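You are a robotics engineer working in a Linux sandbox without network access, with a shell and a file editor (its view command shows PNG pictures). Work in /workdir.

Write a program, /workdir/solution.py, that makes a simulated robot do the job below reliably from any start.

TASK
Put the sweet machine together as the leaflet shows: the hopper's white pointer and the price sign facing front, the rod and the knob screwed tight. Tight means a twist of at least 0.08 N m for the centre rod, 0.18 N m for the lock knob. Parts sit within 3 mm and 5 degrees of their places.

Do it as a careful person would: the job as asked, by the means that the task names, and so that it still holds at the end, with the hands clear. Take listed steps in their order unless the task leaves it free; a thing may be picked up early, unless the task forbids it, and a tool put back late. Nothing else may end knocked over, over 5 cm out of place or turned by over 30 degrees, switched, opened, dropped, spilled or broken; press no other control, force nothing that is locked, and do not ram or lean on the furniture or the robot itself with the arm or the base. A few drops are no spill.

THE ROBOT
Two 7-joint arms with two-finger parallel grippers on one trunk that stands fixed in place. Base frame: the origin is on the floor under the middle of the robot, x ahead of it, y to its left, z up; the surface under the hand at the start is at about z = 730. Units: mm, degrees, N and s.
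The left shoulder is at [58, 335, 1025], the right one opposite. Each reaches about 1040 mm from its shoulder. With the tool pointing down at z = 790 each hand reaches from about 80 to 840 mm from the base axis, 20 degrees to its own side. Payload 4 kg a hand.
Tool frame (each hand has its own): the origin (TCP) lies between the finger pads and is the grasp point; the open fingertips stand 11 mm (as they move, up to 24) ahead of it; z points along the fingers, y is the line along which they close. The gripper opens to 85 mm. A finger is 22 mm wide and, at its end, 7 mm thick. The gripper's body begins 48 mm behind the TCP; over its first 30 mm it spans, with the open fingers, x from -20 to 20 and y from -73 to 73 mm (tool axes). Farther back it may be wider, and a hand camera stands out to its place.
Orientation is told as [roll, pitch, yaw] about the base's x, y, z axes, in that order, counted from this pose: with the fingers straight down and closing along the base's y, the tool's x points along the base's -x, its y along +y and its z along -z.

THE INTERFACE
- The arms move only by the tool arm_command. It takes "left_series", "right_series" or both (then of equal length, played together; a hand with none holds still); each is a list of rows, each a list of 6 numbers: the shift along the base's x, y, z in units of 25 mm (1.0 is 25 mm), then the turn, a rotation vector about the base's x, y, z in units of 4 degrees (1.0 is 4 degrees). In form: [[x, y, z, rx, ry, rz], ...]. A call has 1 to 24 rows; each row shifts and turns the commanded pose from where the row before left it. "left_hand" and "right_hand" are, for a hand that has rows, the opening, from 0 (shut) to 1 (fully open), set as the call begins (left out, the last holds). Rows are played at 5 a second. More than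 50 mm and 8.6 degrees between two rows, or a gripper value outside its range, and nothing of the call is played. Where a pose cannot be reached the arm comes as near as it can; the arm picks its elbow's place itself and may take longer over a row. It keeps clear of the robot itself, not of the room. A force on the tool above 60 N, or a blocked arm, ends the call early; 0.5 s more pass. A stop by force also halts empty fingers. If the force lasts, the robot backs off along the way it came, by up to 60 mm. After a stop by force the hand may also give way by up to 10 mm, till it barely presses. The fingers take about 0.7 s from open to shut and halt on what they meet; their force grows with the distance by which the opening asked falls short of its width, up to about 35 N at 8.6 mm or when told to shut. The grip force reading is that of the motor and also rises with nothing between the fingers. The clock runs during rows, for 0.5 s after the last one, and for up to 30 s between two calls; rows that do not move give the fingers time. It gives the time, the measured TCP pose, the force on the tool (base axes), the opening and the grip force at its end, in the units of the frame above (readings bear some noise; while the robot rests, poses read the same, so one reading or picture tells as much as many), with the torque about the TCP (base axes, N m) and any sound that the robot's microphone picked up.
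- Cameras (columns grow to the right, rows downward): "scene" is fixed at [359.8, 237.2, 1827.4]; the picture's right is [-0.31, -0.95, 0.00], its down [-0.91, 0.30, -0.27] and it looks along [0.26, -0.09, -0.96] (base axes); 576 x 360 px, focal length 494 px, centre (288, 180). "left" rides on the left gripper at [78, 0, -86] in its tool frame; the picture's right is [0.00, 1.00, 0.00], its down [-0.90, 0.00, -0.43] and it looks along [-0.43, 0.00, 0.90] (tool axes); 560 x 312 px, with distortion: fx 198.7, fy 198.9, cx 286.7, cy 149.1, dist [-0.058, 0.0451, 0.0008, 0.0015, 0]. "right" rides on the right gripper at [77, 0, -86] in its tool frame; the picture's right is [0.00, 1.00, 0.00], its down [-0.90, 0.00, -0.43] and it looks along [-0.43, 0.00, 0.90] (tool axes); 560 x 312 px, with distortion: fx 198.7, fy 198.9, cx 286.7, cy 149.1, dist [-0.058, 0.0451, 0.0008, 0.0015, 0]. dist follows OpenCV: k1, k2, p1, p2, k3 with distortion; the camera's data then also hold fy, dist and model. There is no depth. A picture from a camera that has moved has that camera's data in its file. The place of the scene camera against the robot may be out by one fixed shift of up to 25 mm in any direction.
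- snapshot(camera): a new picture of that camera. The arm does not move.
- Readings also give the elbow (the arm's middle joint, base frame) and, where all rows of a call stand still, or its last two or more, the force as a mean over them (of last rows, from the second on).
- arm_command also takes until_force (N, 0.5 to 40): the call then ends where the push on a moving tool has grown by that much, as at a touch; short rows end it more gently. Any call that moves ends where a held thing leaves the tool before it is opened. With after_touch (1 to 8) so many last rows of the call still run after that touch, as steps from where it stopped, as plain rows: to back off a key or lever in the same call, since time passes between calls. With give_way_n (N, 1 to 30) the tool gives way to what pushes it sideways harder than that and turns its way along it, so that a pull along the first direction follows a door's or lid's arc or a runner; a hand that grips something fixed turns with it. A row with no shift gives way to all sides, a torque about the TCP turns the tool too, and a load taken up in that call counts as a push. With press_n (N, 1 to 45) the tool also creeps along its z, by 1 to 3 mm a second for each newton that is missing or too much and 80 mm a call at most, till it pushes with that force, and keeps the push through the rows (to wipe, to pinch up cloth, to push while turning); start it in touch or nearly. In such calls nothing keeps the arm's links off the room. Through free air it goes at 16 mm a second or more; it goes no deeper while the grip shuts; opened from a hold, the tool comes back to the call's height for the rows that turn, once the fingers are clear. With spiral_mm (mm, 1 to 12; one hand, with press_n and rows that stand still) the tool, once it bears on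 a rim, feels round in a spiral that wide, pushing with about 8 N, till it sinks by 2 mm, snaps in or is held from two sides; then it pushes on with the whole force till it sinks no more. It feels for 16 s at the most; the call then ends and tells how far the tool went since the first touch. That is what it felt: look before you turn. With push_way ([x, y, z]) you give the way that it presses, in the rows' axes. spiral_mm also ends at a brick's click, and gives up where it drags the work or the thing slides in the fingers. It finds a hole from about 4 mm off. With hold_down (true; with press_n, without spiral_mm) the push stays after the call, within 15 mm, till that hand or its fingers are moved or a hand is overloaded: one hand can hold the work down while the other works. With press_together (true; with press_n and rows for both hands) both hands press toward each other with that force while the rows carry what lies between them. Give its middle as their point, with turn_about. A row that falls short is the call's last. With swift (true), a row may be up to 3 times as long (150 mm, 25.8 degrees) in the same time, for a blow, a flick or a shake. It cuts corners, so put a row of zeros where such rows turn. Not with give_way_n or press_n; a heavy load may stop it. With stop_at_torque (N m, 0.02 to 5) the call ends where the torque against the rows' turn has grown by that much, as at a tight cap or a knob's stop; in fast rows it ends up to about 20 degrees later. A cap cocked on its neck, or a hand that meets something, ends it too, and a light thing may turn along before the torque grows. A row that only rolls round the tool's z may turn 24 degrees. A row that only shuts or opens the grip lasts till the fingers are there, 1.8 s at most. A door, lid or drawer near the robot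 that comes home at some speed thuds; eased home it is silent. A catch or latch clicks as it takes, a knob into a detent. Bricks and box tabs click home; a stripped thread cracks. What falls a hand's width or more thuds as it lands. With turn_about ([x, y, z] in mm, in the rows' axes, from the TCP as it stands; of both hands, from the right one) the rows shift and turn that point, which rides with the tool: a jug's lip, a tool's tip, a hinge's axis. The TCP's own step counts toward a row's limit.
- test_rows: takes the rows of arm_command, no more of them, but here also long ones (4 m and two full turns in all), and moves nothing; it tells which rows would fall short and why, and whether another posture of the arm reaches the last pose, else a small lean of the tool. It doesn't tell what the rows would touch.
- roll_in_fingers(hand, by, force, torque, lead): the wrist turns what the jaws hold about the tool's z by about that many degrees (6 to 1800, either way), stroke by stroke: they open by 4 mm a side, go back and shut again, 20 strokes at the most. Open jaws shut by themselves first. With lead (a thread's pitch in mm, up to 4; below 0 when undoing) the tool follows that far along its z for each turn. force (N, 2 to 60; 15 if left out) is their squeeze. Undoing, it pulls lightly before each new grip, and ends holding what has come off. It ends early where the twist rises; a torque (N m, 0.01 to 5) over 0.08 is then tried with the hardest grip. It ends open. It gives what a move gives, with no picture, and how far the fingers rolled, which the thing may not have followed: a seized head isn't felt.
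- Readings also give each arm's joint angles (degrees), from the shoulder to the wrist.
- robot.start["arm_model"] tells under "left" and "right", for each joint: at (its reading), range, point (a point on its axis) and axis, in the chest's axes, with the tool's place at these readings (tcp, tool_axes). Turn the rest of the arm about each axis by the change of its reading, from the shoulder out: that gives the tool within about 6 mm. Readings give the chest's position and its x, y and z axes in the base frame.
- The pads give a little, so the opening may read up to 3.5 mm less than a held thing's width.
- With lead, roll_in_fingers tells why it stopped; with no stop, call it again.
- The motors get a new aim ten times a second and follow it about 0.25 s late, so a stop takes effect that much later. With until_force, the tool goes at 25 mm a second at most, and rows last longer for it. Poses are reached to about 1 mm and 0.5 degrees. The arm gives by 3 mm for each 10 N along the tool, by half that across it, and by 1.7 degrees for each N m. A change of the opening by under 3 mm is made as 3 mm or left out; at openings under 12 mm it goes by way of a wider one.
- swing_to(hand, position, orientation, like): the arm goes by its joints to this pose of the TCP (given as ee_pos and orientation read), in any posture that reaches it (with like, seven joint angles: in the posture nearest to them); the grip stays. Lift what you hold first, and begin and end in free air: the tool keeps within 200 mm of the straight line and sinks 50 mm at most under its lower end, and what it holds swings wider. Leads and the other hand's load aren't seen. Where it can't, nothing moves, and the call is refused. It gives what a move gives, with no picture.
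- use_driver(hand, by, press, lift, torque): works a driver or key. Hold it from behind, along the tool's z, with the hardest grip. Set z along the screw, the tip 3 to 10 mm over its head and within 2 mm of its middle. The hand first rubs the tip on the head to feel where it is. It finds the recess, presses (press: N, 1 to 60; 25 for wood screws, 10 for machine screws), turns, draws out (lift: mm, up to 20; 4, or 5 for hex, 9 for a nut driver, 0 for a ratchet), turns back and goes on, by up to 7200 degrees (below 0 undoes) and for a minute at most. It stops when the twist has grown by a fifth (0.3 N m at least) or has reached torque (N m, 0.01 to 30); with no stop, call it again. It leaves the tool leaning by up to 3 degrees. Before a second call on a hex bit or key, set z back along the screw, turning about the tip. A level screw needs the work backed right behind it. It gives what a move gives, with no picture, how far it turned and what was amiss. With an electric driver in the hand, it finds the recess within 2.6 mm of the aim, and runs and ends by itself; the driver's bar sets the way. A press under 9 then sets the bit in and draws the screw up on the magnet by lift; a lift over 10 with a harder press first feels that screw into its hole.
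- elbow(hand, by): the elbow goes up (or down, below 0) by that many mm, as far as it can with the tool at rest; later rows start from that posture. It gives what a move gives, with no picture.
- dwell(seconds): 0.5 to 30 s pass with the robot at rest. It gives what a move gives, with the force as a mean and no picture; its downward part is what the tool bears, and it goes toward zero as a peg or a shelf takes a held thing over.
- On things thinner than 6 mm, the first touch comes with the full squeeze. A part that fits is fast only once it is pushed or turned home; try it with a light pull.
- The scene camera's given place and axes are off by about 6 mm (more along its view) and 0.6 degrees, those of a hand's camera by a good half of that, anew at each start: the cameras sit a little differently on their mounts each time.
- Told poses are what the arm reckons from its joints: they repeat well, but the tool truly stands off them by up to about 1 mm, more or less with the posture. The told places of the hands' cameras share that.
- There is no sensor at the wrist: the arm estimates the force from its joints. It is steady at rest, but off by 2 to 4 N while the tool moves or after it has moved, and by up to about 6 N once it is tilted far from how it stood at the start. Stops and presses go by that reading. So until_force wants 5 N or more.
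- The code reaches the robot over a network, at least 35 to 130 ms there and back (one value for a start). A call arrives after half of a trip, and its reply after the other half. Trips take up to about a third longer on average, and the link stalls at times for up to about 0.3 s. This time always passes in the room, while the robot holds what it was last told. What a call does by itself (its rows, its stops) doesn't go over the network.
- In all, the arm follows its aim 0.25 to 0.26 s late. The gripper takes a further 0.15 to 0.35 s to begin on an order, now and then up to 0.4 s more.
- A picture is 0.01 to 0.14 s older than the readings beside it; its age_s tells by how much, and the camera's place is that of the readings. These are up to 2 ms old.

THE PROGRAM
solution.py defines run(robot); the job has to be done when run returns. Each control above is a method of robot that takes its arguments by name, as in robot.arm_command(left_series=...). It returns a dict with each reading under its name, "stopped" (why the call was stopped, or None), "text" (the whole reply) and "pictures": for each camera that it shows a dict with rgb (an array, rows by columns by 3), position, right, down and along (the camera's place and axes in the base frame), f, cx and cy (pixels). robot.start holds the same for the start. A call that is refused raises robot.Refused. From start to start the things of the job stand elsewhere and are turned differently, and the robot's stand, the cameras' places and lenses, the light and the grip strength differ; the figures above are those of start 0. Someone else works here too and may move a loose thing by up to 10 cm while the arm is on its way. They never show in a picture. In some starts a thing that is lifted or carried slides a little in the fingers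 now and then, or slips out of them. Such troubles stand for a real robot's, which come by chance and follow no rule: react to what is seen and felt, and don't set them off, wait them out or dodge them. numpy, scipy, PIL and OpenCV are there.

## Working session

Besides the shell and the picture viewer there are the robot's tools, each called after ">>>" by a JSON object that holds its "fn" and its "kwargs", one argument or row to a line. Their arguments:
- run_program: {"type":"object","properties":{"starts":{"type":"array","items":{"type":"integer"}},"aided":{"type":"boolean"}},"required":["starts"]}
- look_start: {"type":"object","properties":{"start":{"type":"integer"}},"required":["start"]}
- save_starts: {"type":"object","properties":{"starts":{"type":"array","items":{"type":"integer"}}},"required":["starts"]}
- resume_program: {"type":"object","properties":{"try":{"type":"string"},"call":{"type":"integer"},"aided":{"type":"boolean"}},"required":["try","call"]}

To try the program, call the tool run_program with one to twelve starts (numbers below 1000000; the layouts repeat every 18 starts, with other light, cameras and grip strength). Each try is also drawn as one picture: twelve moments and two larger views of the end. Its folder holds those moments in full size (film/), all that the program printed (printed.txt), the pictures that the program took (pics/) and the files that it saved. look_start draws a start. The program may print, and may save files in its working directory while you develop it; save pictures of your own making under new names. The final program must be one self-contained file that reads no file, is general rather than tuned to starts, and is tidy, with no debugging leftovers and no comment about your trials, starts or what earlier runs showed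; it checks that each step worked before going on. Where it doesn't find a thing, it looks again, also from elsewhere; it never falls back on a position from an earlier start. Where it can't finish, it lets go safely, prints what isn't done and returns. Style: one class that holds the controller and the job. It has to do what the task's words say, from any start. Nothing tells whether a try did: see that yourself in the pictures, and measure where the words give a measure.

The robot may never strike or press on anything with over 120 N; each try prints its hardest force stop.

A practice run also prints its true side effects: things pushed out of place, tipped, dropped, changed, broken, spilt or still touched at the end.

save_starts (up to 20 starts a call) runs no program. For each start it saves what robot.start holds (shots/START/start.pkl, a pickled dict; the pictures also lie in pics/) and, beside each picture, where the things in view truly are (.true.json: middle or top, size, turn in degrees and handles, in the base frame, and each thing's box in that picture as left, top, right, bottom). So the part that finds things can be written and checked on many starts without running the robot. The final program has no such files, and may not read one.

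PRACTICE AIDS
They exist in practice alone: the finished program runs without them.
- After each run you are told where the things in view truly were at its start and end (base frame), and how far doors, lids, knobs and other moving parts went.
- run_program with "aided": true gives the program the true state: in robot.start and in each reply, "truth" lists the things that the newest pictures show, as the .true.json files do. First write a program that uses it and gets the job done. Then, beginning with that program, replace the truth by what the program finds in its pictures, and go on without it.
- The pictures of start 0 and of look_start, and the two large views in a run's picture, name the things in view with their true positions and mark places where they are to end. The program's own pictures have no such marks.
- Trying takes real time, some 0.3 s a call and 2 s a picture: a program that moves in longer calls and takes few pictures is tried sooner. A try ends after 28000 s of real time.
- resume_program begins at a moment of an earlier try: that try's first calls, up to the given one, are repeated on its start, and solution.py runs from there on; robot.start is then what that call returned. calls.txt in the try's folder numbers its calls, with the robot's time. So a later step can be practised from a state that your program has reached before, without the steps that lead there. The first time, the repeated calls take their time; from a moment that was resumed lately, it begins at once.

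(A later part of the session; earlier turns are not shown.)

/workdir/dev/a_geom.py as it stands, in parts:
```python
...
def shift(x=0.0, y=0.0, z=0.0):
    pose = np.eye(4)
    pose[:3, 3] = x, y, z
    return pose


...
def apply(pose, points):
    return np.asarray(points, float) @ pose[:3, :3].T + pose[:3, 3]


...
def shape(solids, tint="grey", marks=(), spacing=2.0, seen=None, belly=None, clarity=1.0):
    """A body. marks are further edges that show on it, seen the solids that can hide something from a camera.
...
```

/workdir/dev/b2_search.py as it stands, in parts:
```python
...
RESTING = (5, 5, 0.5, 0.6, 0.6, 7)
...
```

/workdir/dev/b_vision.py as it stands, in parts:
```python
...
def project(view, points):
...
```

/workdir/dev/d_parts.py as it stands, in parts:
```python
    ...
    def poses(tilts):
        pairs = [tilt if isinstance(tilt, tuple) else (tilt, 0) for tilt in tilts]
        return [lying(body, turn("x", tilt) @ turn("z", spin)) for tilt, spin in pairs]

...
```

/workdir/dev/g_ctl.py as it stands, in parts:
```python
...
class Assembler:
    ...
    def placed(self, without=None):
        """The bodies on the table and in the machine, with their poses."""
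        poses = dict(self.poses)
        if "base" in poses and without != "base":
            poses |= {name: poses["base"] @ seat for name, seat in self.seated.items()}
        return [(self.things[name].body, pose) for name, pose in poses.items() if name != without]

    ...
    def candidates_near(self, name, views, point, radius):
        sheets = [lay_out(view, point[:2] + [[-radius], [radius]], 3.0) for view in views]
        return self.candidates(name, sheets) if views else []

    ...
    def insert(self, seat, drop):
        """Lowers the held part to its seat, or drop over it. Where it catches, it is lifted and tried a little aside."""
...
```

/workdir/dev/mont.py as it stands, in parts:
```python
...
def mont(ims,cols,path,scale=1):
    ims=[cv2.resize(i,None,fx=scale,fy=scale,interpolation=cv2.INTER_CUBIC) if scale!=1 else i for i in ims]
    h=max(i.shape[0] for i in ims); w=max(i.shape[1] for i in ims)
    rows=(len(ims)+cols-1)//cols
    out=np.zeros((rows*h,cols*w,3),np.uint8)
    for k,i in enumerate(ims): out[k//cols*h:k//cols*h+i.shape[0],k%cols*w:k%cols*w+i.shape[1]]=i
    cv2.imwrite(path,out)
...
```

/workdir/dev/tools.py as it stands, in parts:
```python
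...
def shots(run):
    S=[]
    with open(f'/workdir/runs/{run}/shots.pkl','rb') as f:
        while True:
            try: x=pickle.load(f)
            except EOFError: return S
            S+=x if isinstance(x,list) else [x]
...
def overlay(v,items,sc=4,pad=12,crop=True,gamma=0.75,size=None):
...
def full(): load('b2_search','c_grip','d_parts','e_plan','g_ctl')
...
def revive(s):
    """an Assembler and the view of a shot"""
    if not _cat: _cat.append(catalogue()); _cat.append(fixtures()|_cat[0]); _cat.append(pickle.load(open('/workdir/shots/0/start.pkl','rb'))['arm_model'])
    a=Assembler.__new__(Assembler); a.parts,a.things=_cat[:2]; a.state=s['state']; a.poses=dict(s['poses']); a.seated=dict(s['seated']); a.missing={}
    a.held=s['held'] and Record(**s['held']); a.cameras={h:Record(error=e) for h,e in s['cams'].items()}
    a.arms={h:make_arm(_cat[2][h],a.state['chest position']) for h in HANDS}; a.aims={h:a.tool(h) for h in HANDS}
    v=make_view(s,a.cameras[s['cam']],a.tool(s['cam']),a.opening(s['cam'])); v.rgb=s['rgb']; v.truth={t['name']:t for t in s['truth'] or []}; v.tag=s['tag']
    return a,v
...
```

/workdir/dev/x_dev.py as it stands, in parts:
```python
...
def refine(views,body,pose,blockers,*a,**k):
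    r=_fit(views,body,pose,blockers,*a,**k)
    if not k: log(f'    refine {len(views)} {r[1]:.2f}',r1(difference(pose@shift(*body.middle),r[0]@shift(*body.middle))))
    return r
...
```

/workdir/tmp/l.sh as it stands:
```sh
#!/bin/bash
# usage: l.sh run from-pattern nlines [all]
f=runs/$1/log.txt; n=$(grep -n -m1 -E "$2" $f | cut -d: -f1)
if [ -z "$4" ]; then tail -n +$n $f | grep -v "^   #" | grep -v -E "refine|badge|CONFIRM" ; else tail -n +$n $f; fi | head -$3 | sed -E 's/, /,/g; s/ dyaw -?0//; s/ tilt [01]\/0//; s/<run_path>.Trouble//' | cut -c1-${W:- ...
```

>>> {"fn": "run_program", "kwargs": {
  "starts": [9,1,3,5],
  "aided": true
}}

```text
start 9: the program ran to its end; ended at 1883 s after 1069 calls; force stops 0; side effects: none; picture: runs/019_start9/film.png
truly, at the start (base frame, mm): sweet machine base middle [654.0, 31.0, 805.0], turned -86.0 degrees; coin box middle [616.0, -405.0, 770.0], turned 133.0 degrees; catch dish middle [463.0, -278.0, 737.0], turned -122.0 degrees; chute plate middle [699.0, -110.0, 739.0], turned -95.0 degrees; coin plate middle [811.0, -456.0, 739.0], turned 3.0 degrees; price sign middle [652.0, -294.0, 768.0], turned -108.0 degrees; hopper middle [675.0, 469.0, 750.0], turned -157.0 degrees; dosing wheel middle [841.0, -170.0, 741.0], turned 93.0 degrees; stirrer middle [508.0, -147.0, 738.0], turned -86.0 degrees; large ring middle [509.0, 443.0, 738.0], turned -157.0 degrees; globe middle [676.0, 272.0, 777.0], turned -80.0 degrees; small ring middle [516.0, 219.0, 737.0], turned 125.0 degrees; domed lid middle [614.0, -144.0, 743.0], turned 8.0 degrees; centre rod middle [702.0, -310.0, 789.0], turned -108.0 degrees; lock knob middle [462.0, 3.0, 740.0], turned -122.0 degrees; parts block middle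 [633.0, -287.0, 743.0], turned -108.0 degrees
truly, at the end (base frame, mm): sweet machine base middle [654.0, 31.0, 805.0], turned -86.0 degrees; catch dish middle [602.0, 58.0, 749.0], turned -148.0 degrees; chute plate middle [625.0, 59.0, 761.0], turned -86.0 degrees; coin plate middle [630.0, 59.0, 801.0], turned -86.0 degrees; price sign middle [633.0, -28.0, 769.0], turned -86.0 degrees; hopper middle [671.0, 62.0, 839.0], turned -86.0 degrees; dosing wheel middle [678.0, 63.0, 842.0], turned 154.0 degrees; stirrer middle [677.0, 62.0, 861.0], turned -85.0 degrees; large ring middle [677.0, 62.0, 839.0], turned 135.0 degrees; globe middle [678.0, 62.0, 894.0], turned -63.0 degrees; small ring middle [677.0, 62.0, 937.0], turned -66.0 degrees; domed lid middle [677.0, 63.0, 951.0], turned 26.0 degrees; centre rod middle [677.0, 63.0, 923.0], turned -26.0 degrees; lock knob middle [677.0, 63.0, 975.0], turned 136.0 degrees; clothes peg middle [550.0, -680.0, 728.0], turned -70.0 degrees; red tape gun middle [611.0, 719.0, 759.0], turned 10.0 degrees
The sweet machine is together.
pecks {'centre ': 8} pics 147 cpu 75

start 1: the program ran to its end; ended at 1873 s after 1075 calls; force stops 0; side effects: none; picture: runs/019_start1/film.png
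truly, at the start (base frame, mm): sweet machine base middle [564.0, -105.0, 805.0], turned -91.0 degrees; coin box middle [432.0, -198.0, 770.0], turned -102.0 degrees; catch dish middle [356.0, -153.0, 737.0], turned 78.0 degrees; chute plate middle [343.0, -233.0, 739.0], turned 5.0 degrees; coin plate middle [403.0, -507.0, 739.0], turned 78.0 degrees; price sign middle [538.0, -448.0, 768.0], turned -107.0 degrees; hopper middle [654.0, 263.0, 750.0], turned 0.0 degrees; dosing wheel middle [448.0, -309.0, 741.0], turned -117.0 degrees; stirrer middle [408.0, -19.0, 738.0], turned -69.0 degrees; large ring middle [403.0, 296.0, 738.0], turned 179.0 degrees; globe middle [565.0, 98.0, 777.0], turned -139.0 degrees; small ring middle [406.0, 116.0, 737.0], turned 94.0 degrees; domed lid middle [595.0, -282.0, 743.0], turned -101.0 degrees; centre rod middle [589.0, -464.0, 789.0], turned -107.0 degrees; lock knob middle [422.0, -111.0, 740.0], turned -73.0 degrees; parts block middle [519.0, -442.0, 743.0], turned -107.0 degrees
truly, at the end (base frame, mm): sweet machine base middle [564.0, -105.0, 805.0], turned -92.0 degrees; catch dish middle [515.0, -73.0, 749.0], turned -13.0 degrees; chute plate middle [538.0, -74.0, 761.0], turned -92.0 degrees; coin plate middle [543.0, -74.0, 801.0], turned -92.0 degrees; price sign middle [538.0, -161.0, 769.0], turned -92.0 degrees; hopper middle [584.0, -75.0, 839.0], turned -92.0 degrees; dosing wheel middle [591.0, -75.0, 842.0], turned -92.0 degrees; stirrer middle [590.0, -75.0, 861.0], turned 179.0 degrees; large ring middle [590.0, -75.0, 839.0], turned -65.0 degrees; globe middle [590.0, -75.0, 894.0], turned -156.0 degrees; small ring middle [590.0, -74.0, 937.0], turned -179.0 degrees; domed lid middle [590.0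, -75.0, 951.0], turned 164.0 degrees; centre rod middle [590.0, -75.0, 923.0], turned -67.0 degrees; lock knob middle [590.0, -76.0, 975.0], turned -141.0 degrees; red tape gun middle [511.0, 619.0, 759.0], turned 10.0 degrees; parts block middle [519.0, -442.0, 743.0], turned -107.0 degrees
The sweet machine is together.
pecks {} pics 147 cpu 83

start 3: the program ran to its end; ended at 1348 s after 567 calls; force stops 0; side effects: none; picture: runs/019_start3/film.png
truly, at the start (base frame, mm): sweet machine base middle [703.0, -71.0, 805.0], turned -94.0 degrees; coin box middle [652.0, -246.0, 770.0], turned 20.0 degrees; catch dish middle [512.0, 37.0, 737.0], turned -11.0 degrees; chute plate middle [532.0, -231.0, 739.0], turned 168.0 degrees; coin plate middle [549.0, -449.0, 739.0], turned 141.0 degrees; price sign middle [678.0, -357.0, 768.0], turned -92.0 degrees; hopper middle [712.0, 421.0, 750.0], turned 105.0 degrees; dosing wheel middle [945.0, -298.0, 741.0], turned 12.0 degrees; stirrer middle [636.0, 81.0, 738.0], turned 1.0 degrees; large ring middle [566.0, 427.0, 738.0], turned -8.0 degrees; globe middle [758.0, 167.0, 777.0], turned -89.0 degrees; small ring middle [571.0, 261.0, 737.0], turned 145.0 degrees; domed lid middle [755.0, -239.0, 743.0], turned -91.0 degrees; centre rod middle [731.0, -359.0, 789.0], turned -92.0 degrees; lock knob middle [562.0, -148.0, 740.0], turned 12.0 degrees; parts block middle [658.0, -356.0, 743.0], turned -92.0 degrees
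truly, at the end (base frame, mm): sweet machine base middle [703.0, -71.0, 805.0], turned -94.0 degrees; coin box middle [613.0, -184.0, 746.0], turned 17.0 degrees; catch dish middle [654.0, -38.0, 749.0], turned 45.0 degrees; chute plate middle [532.0, -231.0, 739.0], turned 168.0 degrees; coin plate middle [549.0, -449.0, 739.0], turned 141.0 degrees; price sign middle [678.0, -357.0, 768.0], turned -92.0 degrees; hopper middle [712.0, 421.0, 750.0], turned 105.0 degrees; dosing wheel middle [945.0, -298.0, 741.0], turned 12.0 degrees; stirrer middle [636.0, 81.0, 738.0], turned 1.0 degrees; large ring middle [566.0, 427.0, 738.0], turned -8.0 degrees; globe middle [758.0, 167.0, 777.0], turned -89.0 degrees; small ring middle [571.0, 261.0, 737.0], turned 145.0 degrees; domed lid middle [755.0, -239.0, 743.0], turned -91.0 degrees; centre rod middle [731.0, -359.0, 789.0], turned -92.0 degrees; lock knob middle [559.0, -142.0, 740.0], turned 11.0 degrees; parts block middle [658.0, -356.0, 743.0], turned -92.0 degrees
coin box: it slipped from the fingers; trying again
  relocated coin box [613.0, -184.0, 746.0] 17.0 90 err [102.0, 625.4, 5.2] dyaw -2 tilt 91/90
coin box: there is no way to go on with it; trying again
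  relocated coin box [613.0, -184.0, 746.0] 17.0 90 err [81.4, 602.6, 17.6] dyaw -93 tilt 94/90
coin box: it is not where it was; trying again
  relocated coin box [613.0, -184.0, 746.0] 17.0 90 err [73.3, 615.6, 5.0] dyaw -2 tilt 91/90
coin box: there is no way to go on with it; trying again
  relocated coin box [613.0, -184.0, 746.0] 17.0 90 err [108.9, 617.5, 12.7] dyaw -60 tilt 103/90
coin box: there is no way to go on with it; trying again
  relocated coin box [613.0, -184.0, 746.0] 17.0 90 err [88.5, 610.8, 3.0] dyaw -84 tilt 88/90
coin box: there is no way to go on with it; trying again
  relocated coin box [613.0, -184.0, 746.0] 17.0 90 err [100.1, 611.7, 24.7] dyaw 88 tilt 43/90
coin box: the fingers miss it; trying again
  relocated coin box [613.0, -184.0, 746.0] 17.0 90 err [88.6, 611.3, 0.9] dyaw 86 tilt 101/90
coin box: there is no way to go on with it; trying again
  relocated coin box [613.0, -184.0, 746.0] 17.0 90 err [98.3, 623.1, 17.6] dyaw -17 tilt 102/90
coin box: there is no way to go on with it; trying again
  relocated coin box [613.0, -184.0, 746.0] 17.0 90 err [89.8, 610.6, 5.1] dyaw -88 tilt 101/90
coin box: there is no way to go on with it; trying again
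  relocated coin box [613.0, -184.0, 746.0] 17.0 90 err [86.3, 586.3, 3.6] dyaw 88 tilt 90/90
Stopped: the coin box cannot be mounted. Not mounted: coin box, chute plate, price sign, coin plate, hopper, dosing wheel, stirrer, large ring, centre rod, globe, small ring, domed lid, lock knob
pecks {} pics 150 cpu 530

start 5: the program ran to its end; ended at 2855 s after 1739 calls; force stops 0; side effects: none; picture: runs/019_start5/film.png
truly, at the start (base frame, mm): sweet machine base middle [692.0, 57.0, 805.0], turned -91.0 degrees; coin box middle [591.0, -378.0, 770.0], turned -179.0 degrees; catch dish middle [510.0, -207.0, 737.0], turned -117.0 degrees; chute plate middle [510.0, -92.0, 739.0], turned -36.0 degrees; coin plate middle [700.0, -403.0, 739.0], turned 59.0 degrees; price sign middle [551.0, -302.0, 768.0], turned -90.0 degrees; hopper middle [735.0, 463.0, 750.0], turned 27.0 degrees; dosing wheel middle [838.0, -300.0, 741.0], turned 93.0 degrees; stirrer middle [494.0, 134.0, 738.0], turned 10.0 degrees; large ring middle [557.0, 488.0, 738.0], turned -80.0 degrees; globe middle [708.0, 267.0, 777.0], turned -78.0 degrees; small ring middle [550.0, 320.0, 737.0], turned 2.0 degrees; domed lid middle [701.0, -140.0, 743.0], turned 95.0 degrees; centre rod middle [604.0, -302.0, 789.0], turned -90.0 degrees; lock knob middle [573.0, -3.0, 740.0], turned 141.0 degrees; parts block middle [531.0, -302.0, 743.0], turned -90.0 degrees
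truly, at the end (base frame, mm): sweet machine base middle [692.0, 57.0, 805.0], turned -91.0 degrees; catch dish middle [642.0, 88.0, 749.0], turned -104.0 degrees; chute plate middle [665.0, 88.0, 761.0], turned -91.0 degrees; coin plate middle [670.0, 88.0, 801.0], turned -91.0 degrees; price sign middle [666.0, 1.0, 769.0], turned -91.0 degrees; hopper middle [710.0, 87.0, 839.0], turned -92.0 degrees; dosing wheel middle [717.0, 86.0, 842.0], turned 149.0 degrees; stirrer middle [717.0, 87.0, 861.0], turned 90.0 degrees; large ring middle [716.0, 86.0, 839.0], turned -112.0 degrees; globe middle [716.0, 87.0, 894.0], turned -74.0 degrees; small ring middle [717.0, 87.0, 937.0], turned -80.0 degrees; domed lid middle [686.0, -206.0, 743.0], turned -106.0 degrees; centre rod middle [717.0, 87.0, 923.0], turned -79.0 degrees; lock knob middle [573.0, -3.0, 740.0], turned 141.0 degrees; clothes peg middle [550.0, -680.0, 728.0], turned -70.0 degrees; parts block middle [530.0, -302.0, 743.0], turned -89.0 degrees
chute plate: it slipped from the fingers; trying again
  relocated chute plate [512.0, -89.0, 739.0] -37.0 38 err [0.4, 0.8, -0.8] dyaw 1 tilt 40/38
stirrer: it does not sit right; trying again
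globe: it slipped from the fingers; trying again
  relocated globe [706.0, 279.0, 777.0] -77.0 0 err [-0.6, 0.9, 0.6] dyaw 0 tilt 0/0
domed lid: it slipped from the fingers; trying again
  relocated domed lid [687.0, -205.0, 743.0] -106.0 180 err [-0.1, -0.1, 0.4] dyaw 0 tilt 180/180
domed lid: the fingers miss it; trying again
  relocated domed lid [687.0, -205.0, 743.0] -105.0 180 err [-0.8, -0.3, 0.3] dyaw 0 tilt 180/180
domed lid: the fingers miss it; trying again
  relocated domed lid [687.0, -205.0, 743.0] -105.0 180 err [-0.9, 0.4, 0.0] dyaw 0 tilt 180/180
domed lid: the fingers miss it; trying again
  relocated domed lid [687.0, -205.0, 743.0] -105.0 180 err [-1.2, 1.1, 0.8] dyaw -0 tilt 0/180
domed lid: it is not where it was; trying again
  relocated domed lid [687.0, -205.0, 743.0] -105.0 180 err [-1.1, 0.9, 1.2] dyaw 0 tilt 0/180
domed lid: the fingers meet something; trying again
  relocated domed lid [686.0, -206.0, 743.0] -106.0 180 err [-0.8, 0.3, 0.2] dyaw 0 tilt 180/180
domed lid: the fingers miss it; trying again
  relocated domed lid [686.0, -206.0, 743.0] -106.0 180 err [-1.1, 0.5, -0.1] dyaw 0 tilt 180/180
domed lid: the fingers miss it; trying again
  relocated domed lid [685.0, -205.0, 743.0] -105.0 180 err [-1.3, 0.3, 0.9] dyaw 0 tilt 0/180
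domed lid: it is not where it was; trying again
  relocated domed lid [685.0, -205.0, 743.0] -105.0 180 err [-1.2, 0.2, 1.4] dyaw 0 tilt 0/180
domed lid: the fingers meet something; trying again
  relocated domed lid [686.0, -206.0, 743.0] -106.0 180 
Stopped: the domed lid is not found. Not mounted: domed lid, lock knob
pecks {'hopper': 7} pics 361 cpu 118
```

```bash
cd /workdir && tmp/l.sh 019_start3 "PLAN coin box" 70; echo; tmp/l.sh 019_start5 "PLAN domed lid" 75 all | grep -v -E "refine|badge" | cut -c1-190
```

```text
PLAN coin box right legs 1  w 65 call 133
  PIC 36 right take<<module> coin box
  PIC 37 right take<<module> coin box
TROUBLE : it slipped from the fingers
  PIC 38 right look_round<relocate<next_step coin box
  PIC 39 right look_round<relocate<next_step coin box
  PIC 40 right look_round<relocate<next_step coin box
  CAND coin box [(0.25,[612,-184,746],90),(0.23,[612,-184,746],89),(0.19,[612,-185,746],90),(0.14,[624,-224,746],90)]
  PIC 41 right look_round<decide<relocate<next_step coin box
  PIC 42 right look_round<decide<relocate<next_step coin box
  PIC 43 right look_round<decide<relocate<next_step coin box
  CAND coin box [(0.26,[612,-184,746],90),(0.24,[612,-184,746],90),(0.24,[612,-185,747],90),(0.2,[612,-186,746],91)]
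DECIDE coin box False 
  PIC 44 left scan<relocate<next_step coin box
  PIC 45 left scan<relocate<next_step coin box
  PIC 46 left scan<relocate<next_step coin box
  PIC 47 left scan<relocate<next_step coin box
  PIC 48 left scan<relocate<next_step coin box
  PIC 49 right scan<relocate<next_step coin box
  PIC 50 right scan<relocate<next_step coin box
  PIC 51 right scan<relocate<next_step coin box
  PIC 52 right scan<relocate<next_step coin box
  PIC 53 right scan<relocate<next_step coin box
  CAND coin box [(0.39,[708,436,752],90),(0.37,[683,414,752],89),(0.36,[688,417,760],91),(0.35,[706,420,754],93)]
  PIC 54 left look_round<decide<relocate<next_step coin box
  PIC 55 left look_round<decide<relocate<next_step coin box
  PIC 56 left look_round<decide<relocate<next_step coin box
  CAND coin box [(0.36,[715,441,751],91),(0.34,[712,430,770],44),(0.33,[722,414,752],90),(0.32,[699,409,765],89)]
  PIC 57 left look_round<decide<relocate<next_step coin box
  PIC 58 left look_round<decide<relocate<next_step coin box
  PIC 59 left look_round<decide<relocate<next_step coin box
  CAND coin box [(0.38,[686,426,762],100),(0.38,[713,446,753],97),(0.35,[706,427,744],105),(0.35,[710,420,752],78)]
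  PIC 60 right look_round<decide<relocate<next_step coin box
  PIC 61 right look_round<decide<relocate<next_step coin box
  PIC 62 right look_round<decide<relocate<next_step coin box
  CAND coin box [(0.26,[612,-184,746],90),(0.24,[612,-184,746],90),(0.24,[612,-184,746],90),(0.2,[612,-185,746],91)]
DECIDE coin box True err [102.0,625.4,5.2] dyaw -2 tilt 91/90
TROUBLE : there is no way to go on with it
  PIC 63 left look_round<relocate<next_step coin box
  PIC 64 left look_round<relocate<next_step coin box
  PIC 65 left look_round<relocate<next_step coin box
  CAND coin box [(0.46,[722,417,742],114),(0.41,[698,426,746],107),(0.38,[701,421,755],77),(0.37,[700,423,756],103)]
  PIC 66 left look_round<decide<relocate<next_step coin box
  PIC 67 left look_round<decide<relocate<next_step coin box
  PIC 68 left look_round<decide<relocate<next_step coin box
  CAND coin box [(0.35,[694,418,763],94),(0.33,[715,440,751],92),(0.32,[702,426,746],103),(0.32,[685,407,751],91)]
DECIDE coin box True err [81.4,602.6,17.6] dyaw -93 tilt 94/90
PLAN coin box left legs 2  w 65 call 259
  PIC 69 left take<<module> coin box
  PIC 70 left take<<module> coin box
TROUBLE : it is not where it was
  PIC 71 left look_round<relocate<next_step coin box
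  PIC 72 left look_round<relocate<next_step coin box
  PIC 73 left look_round<relocate<next_step coin box
  CAND coin box [(0.5,[695,425,749],102),(0.48,[699,422,766],75),(0.45,[697,425,759],103),(0.43,[701,412,761],103)]
  PIC 74 left look_round<decide<relocate<next_step coin box
  PIC 75 left look_round<decide<relocate<next_step coin box
  PIC 76 left look_round<decide<relocate<next_step coin box
  CAND coin box [(0.34,[686,431,751],91),(0.31,[705,420,771],43),(0.29,[715,418,775],24),(0.28,[701,428,749],95)]
DECIDE coin box True err [73.3,615.6,5.0] dyaw -2 tilt 91/90
TROUBLE : there is no way to go on with it
  PIC 77 left look_round<relocate<next_step coin box
  PIC 78 left look_round<relocate<next_step coin box
  PIC 79 left look_round<relocate<next_step coin box
  CAND coin box [(0.51,[707,436,752],86),(0.48,[719,416,762],84),(0.46,[694,428,747],100),(0.46,[700,413,766],75)]
  PIC 80 left look_round<decide<relocate<next_step coin box
  PIC 81 left look_round<decide<relocate<next_step coin box
  PIC 82 left look_round<decide<relocate<next_step coin box
  CAND coin box [(0.33,[721,433,758],103),(0.32,[705,441,745],100),(0.32,[698,409,765],88),(0.31,[719,438,767],103)]
DECIDE coin box True err [108.9,617.5,12.7] dyaw -60 tilt 103/90

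PLAN domed lid left legs 1  w 31.2 call 922
   #923 t=1587.7 l arm_c n=13  -> [680.1,-49.1,980.4] F[1.3,-0.3,0.4] M[0.06,0.36,-0.06] o=85.1 q=[31,48,-5,47,9,65,45]  
   #924 t=1590.6 l arm_c n=12  -> [672.3,-122.2,849.6] F[-0.2,-1.8,1.0] M[0.27,0.06,0.08] o=85.1 q=[39,58,4,50,-1,51,-6]  
  PIC 139 left take<<module> domed lid
  CONFIRM<  domed lid err [-0.4,0.4,0.4]
  CONFIRM domed lid err [-0.2,0.3,0.3]
   #927 t=1593.1 l arm_c n=1 {'left_hand': 0.53} -> [672.3,-122.4,849.7] F[-1.1,-2.0,0.1] M[0.35,-0.15,0.07] o=45.2 q=[39,58,4,50,-1,51,-6]  
   #928 t=1596.5 l arm_c n=14 {'until_force': 10} -> [688.0,-132.2,798.3] F[-1.4,0.3,-0.4] M[-0.05,-0.17,0.11] o=45.2 q=[38,65,4,45,-2,49,-7]  
  PIC 140 left take<<module> domed lid
  CONFIRM<  domed lid err [-0.2,0.3,0.3]
  CONFIRM domed lid err [-0.2,0.3,0.4]
   #931 t=1598.4 l arm_c n=1  -> [687.8,-132.0,796.9] F[-0.9,-0.5,-0.6] M[0.05,-0.03,0.18] o=45.2 q=[38,65,4,46,-2,49,-6]  
   #933 t=1600.2 l arm_c n=1  -> [688.4,-133.8,798.2] F[-0.3,-1.9,0.9] M[0.36,0.14,0.13] o=45.2 q=[38,65,4,45,-2,50,-6]  
   #935 t=1604.4 l arm_c n=13 {'until_force': 8} -> [696.2,-136.7,772.9] F[-1.2,-0.8,1.4] M[0.23,0.04,0.09] o=45.2 q=[38,68,4,42,-2,49,-6]  
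   #937 t=1606.6 l arm_c n=1 {'left_hand': 0.21} -> [696.3,-136.8,773.6] F[-1.1,-0.8,1.4] M[0.23,0.07,0.1] o=32.0 q=[38,68,4,42,-2,49,-6]  
   #938 t=1609.2 l arm_c n=10 {'until_force': 25} -> [696.3,-137.1,812.8] F[-0.9,-1.7,-0.1] M[0.24,-0.09,0.12] o=32.0 q=[38,65,4,41,-2,53,-6]  
   #939 t=1611.3 l arm_c n=13  -> [681.0,-125.5,962.3] F[1.0,-1.0,0.6] M[0.17,0.22,-0.03] o=18.4 q=[38,56,4,34,-1,69,-6] stopped in row 9 (left hand): the held thing left the tool; the comma
TROUBLE : it slipped from the fingers
   #942 t=1614.6 l arm_c n=1 {'left_hand': 0.38} -> [681.0,-125.5,962.3] F[-0.6,-0.5,1.8] M[0.1,0.03,0.12] o=32.4 q=[38,56,4,34,-1,69,-6]  
   #943 t=1617.5 l arm_c n=12 {'until_force': 15} -> [663.1,-114.5,1019.1] F[-1.1,-0.3,-1.6] M[-0.02,-0.21,0.04] o=32.4 q=[38,51,4,33,-1,74,-6]  
   #944 t=1618.5 l arm_c n=1  -> [663.1,-114.8,1038.8] F[-1.2,-3.4,-0.1] M[0.5,-0.08,0.2] o=32.4 q=[38,52,4,28,-1,79,-6]  
   #945 t=1622.9 l arm_c n=19  -> [419.8,521.1,1060.3] F[-1.0,-1.0,0.3] M[0.23,-0.17,0.06] o=32.4 q=[-9,13,24,89,-5,78,7]  
   #946 t=1624.4 l arm_c n=1 {'left_hand': 1.0} -> [420.0,520.8,1060.4] F[-1.1,-1.0,0.3] M[0.22,-0.17,0.07] o=85.1 q=[-9,13,24,89,-5,78,7]  
   #947 t=1628.3 r arm_c n=13  -> [673.2,-122.2,989.4] F[1.0,1.3,1.5] M[-0.07,0.2,-0.07] o=84.8 q=[32,46,26,49,-12,79,-43]  
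  PIC 141 right look_round<relocate<next_step domed lid
   #950 t=1633.4 r arm_c n=13  -> [679.1,-139.2,987.5] F[1.2,0.9,1.5] M[-0.13,0.31,-0.03] o=84.8 q=[13,44,0,51,-8,77,48]  
  PIC 142 right look_round<relocate<next_step domed lid
   #953 t=1637.6 r arm_c n=13  -> [626.4,-93.2,978.8] F[0.8,1.1,1.3] M[-0.11,0.29,0.02] o=84.8 q=[21,41,-11,60,16,74,116]  
  PIC 143 right look_round<relocate<next_step domed lid
  CAND domed lid [(0.76,[686,-205,743],180),(0.37,[687,-208,743],0),(0.27,[685,-191,743],0),(0.22,[676,-193,743],180)]
DECIDE domed lid True err [-0.1,-0.1,0.4] tilt 180/180
PLAN domed lid right legs 2  w 61 call 955
   #956 t=1642.7 r arm_c n=15  -> [686.8,-206.2,850.5] F[0.7,1.4,0.8] M[-0.15,0.21,0.06] o=84.8 q=[14,54,9,55,-8,70,38]  
  PIC 144 right take<<module> domed lid
  CONFIRM<  domed lid err [-0.1,-0.1,0.4] tilt 180/180
  CONFIRM domed lid err [0.1,-0.2,0.3] tilt 180/180
   #959 t=1645.0 r arm_c n=1 {'right_hand': 0.86} -> [686.7,-206.0,850.7] F[0.6,1.4,0.8] M[-0.15,0.2,0.04] o=72.7 q=[14,54,9,55,-8,70,38]  
   #960 t=1648.4 r arm_c n=14 {'until_force': 10} -> [686.4,-204.2,794.1] F[0.7,0.1,1.1] M[-0.03,0.18,0.03] o=72.7 q=[15,58,8,58,-8,63,38]  
  PIC 145 right take<<module> domed lid
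  CONFIRM<  domed lid err [0.1,-0.2,0.3] tilt 180/180
  CONFIRM domed lid err [-0.1,-0.3,0.1] tilt 180/180
   #963 t=1650.3 r arm_c n=1  -> [687.6,-205.5,795.8] F[0.4,0.6,0.9] M[-0.09,0.12,-0.01] o=72.7 q=[14,58,8,58,-8,63,38]  
   #965 t=1654.5 r arm_c n=13 {'until_force': 8} -> [687.1,-204.5,770.4] F[0.8,-0.5,1.2] M[-0.04,0.24,-0.02] o=72.7 q=[14,60,8,58,-8,62,38]  
   #967 t=1656.7 r arm_c n=1 {'right_hand': 0.56} -> [687.1,-204.6,770.5] F[0.9,-0.5,1.4] M[-0.03,0.27,-0.02] o=64.4 q=[14,60,8,58,-8,62,38]  
TROUBLE : the fingers miss it
   #969 t=1658.9 r arm_c n=1 {'right_hand': 0.92} -> [687.1,-204.6,770.5] F[1.0,-0.5,1.3] M[-0.04,0.27,-0.02] o=78.8 q=[14,60,8,58,-8,62,38]  
   #970 t=1661.9 r arm_c n=12 {'until_force': 15} -> [687.7,-204.7,830.4] F[0.6,-0.4,0.3] M[0.06,0.2,-0.04] o=78.8 q=[14,56,8,55,-7,68,37]  
   #971 t=1664.0 r arm_c n=8  -> [686.9,-205.3,980.4] F[0.5,-0.3,0.5] M[0.09,0.1,-0.07] o=78.8 q=[13,51,8,39,-6,90,36]  
   #972 t=1669.2 r arm_c n=23  -> [671.3,-229.4,986.6] F[-0.4,0.0,0.6] M[-0.05,-0.07,0.02] o=78.8 q=[23,49,40,47,-29,90,-114]  
   #973 t=1671.0 r elbow n=0 {'hand': 'right','by': 200} -> [671.5,-229.5,986.7] F[-0.3,0.3,0.4] M[-0.09,-0.09,0.04] o=78.8 q=[23,49,38,47,-28,90,-115]  {'right hand out of reach,approached 
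   #974 t=1672.1 r arm_c n=1 {'right_hand': 1.0} -> [671.4,-229.5,986.6] F[-0.3,0.3,0.4] M[-0.09,-0.08,0.02] o=85.1 q=[23,49,38,47,-28,90,-115]  
  PIC 146 right look_round<relocate<next_step domed lid
   #977 t=1676.5 r arm_c n=13  -> [675.2,-198.4,989.1] F[-0.3,0.2,0.5] M[0.1,-0.09,0.01] o=85.1 q=[25,42,22,57,-9,74,-37]  
  PIC 147 right look_round<relocate<next_step domed lid
   #980 t=1680.8 r arm_c n=13  -> [679.8,-215.9,988.5] F[0.8,0.5,0.9] M[-0.16,0.06,0.0] o=85.1 q=[5,42,-2,54,-6,76,54]  
  PIC 148 right look_round<relocate<next_step domed lid
  CAND domed lid [(0.64,[686,-205,743],180),(0.61,[686,-205,743],180),(0.49,[686,-204,743],0),(0.25,[674,-196,743],180)]
DECIDE domed lid True err [-0.8,-0.3,0.3] tilt 180/180
PLAN domed lid right legs 2  w 61 call 982
   #983 t=1684.2 r arm_c n=5  -> [686.9,-204.8,850.4] F[0.3,0.3,1.4] M[-0.15,0.09,-0.11] o=85.1 q=[13,54,4,55,-3,69,36]  
  PIC 149 right take<<module> domed lid
  CONFIRM<  domed lid err [-0.8,-0.3,0.3] tilt 180/180
  CONFIRM domed lid err [-0.4,0.0,0.2] tilt 180/180
```

```bash
cd /workdir && export OMP_NUM_THREADS=1; cat > tmp/t.py <<'EOF'
import sys; sys.path.insert(0,'dev'); import tools; tools.full(); from tools import *
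S=shots('019_start3'); ims=[]
R=[revive(S[i]) for i in (41,42,43)]; a=R[0][0]; a.ghosts=[]; V=[v for _,v in R]
n='coin box'; a.poses.pop(n,None); a.missing={n:shift(652,-246,730)}
F=a.candidates_near(n,V,np.array([612,-184,746.]),130)
for sc,p in F[:5]: print(round(sc,2),apply(p,a.things[n].body.middle),p[2,:3],refine(V,a.things[n].body,p,a.placed(n),RESTING)[1])
for v in V:
    ims.append(overlay(v,[(a.things[n].body,F[0][1],a.placed(n))],size=400,pad=25))
for v in V:
    px=project(v,apply(F[0][1],a.things[n].body.corners)); lo=np.maximum(px.min(0)-25,0).astype(int); hi=(px.max(0)+25).astype(int)
    im=(255*(v.rgb[lo[1]:hi[1],lo[0]:hi[0],::-1]/255.)**0.75).astype(np.uint8); ims.append(cv2.resize(im,None,fx=400/max(im.shape),fy=400/max(im.shape),interpolation=cv2.INTER_CUBIC))
import inspect; print(inspect.getsource(mont))
mont(ims,3,'tmp/m.png') if 0 else None
W=np.zeros((800,1200,3),np.uint8)
for k,im in enumerate(ims): W[k//3*400:k//3*400+im.shape[0],k%3*400:k%3*400+im.shape[1]]=im[:400,:400]
cv2.imwrite('tmp/m.png',W)
EOF
python tmp/t.py
```

```text
0.26 [ 612.26 -184.98  746.55] [-0.01 -1.   -0.  ] 0.7175416830322859
0.2 [ 612.35 -186.01  746.63] [-0.   -1.   -0.01] 0.5679343312494105
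0.15 [ 609.17 -175.24  746.71] [-0.01 -1.    0.  ] 0.5619967108808644
0.15 [ 624.07 -224.23  746.3 ] [ 0.01 -1.    0.  ] 0.4815158533539489
0.13 [ 617.07 -180.82  746.55] [0.01 1.   0.01] 0.4161590164039742
def mont(ims,cols,path,scale=1):
    ims=[cv2.resize(i,None,fx=scale,fy=scale,interpolation=cv2.INTER_CUBIC) if scale!=1 else i for i in ims]
    h=max(i.shape[0] for i in ims); w=max(i.shape[1] for i in ims)
    rows=(len(ims)+cols-1)//cols
    out=np.zeros((rows*h,cols*w,3),np.uint8)
    for k,i in enumerate(ims): out[k//cols*h:k//cols*h+i.shape[0],k%cols*w:k%cols*w+i.shape[1]]=i
    cv2.imwrite(path,out)
```

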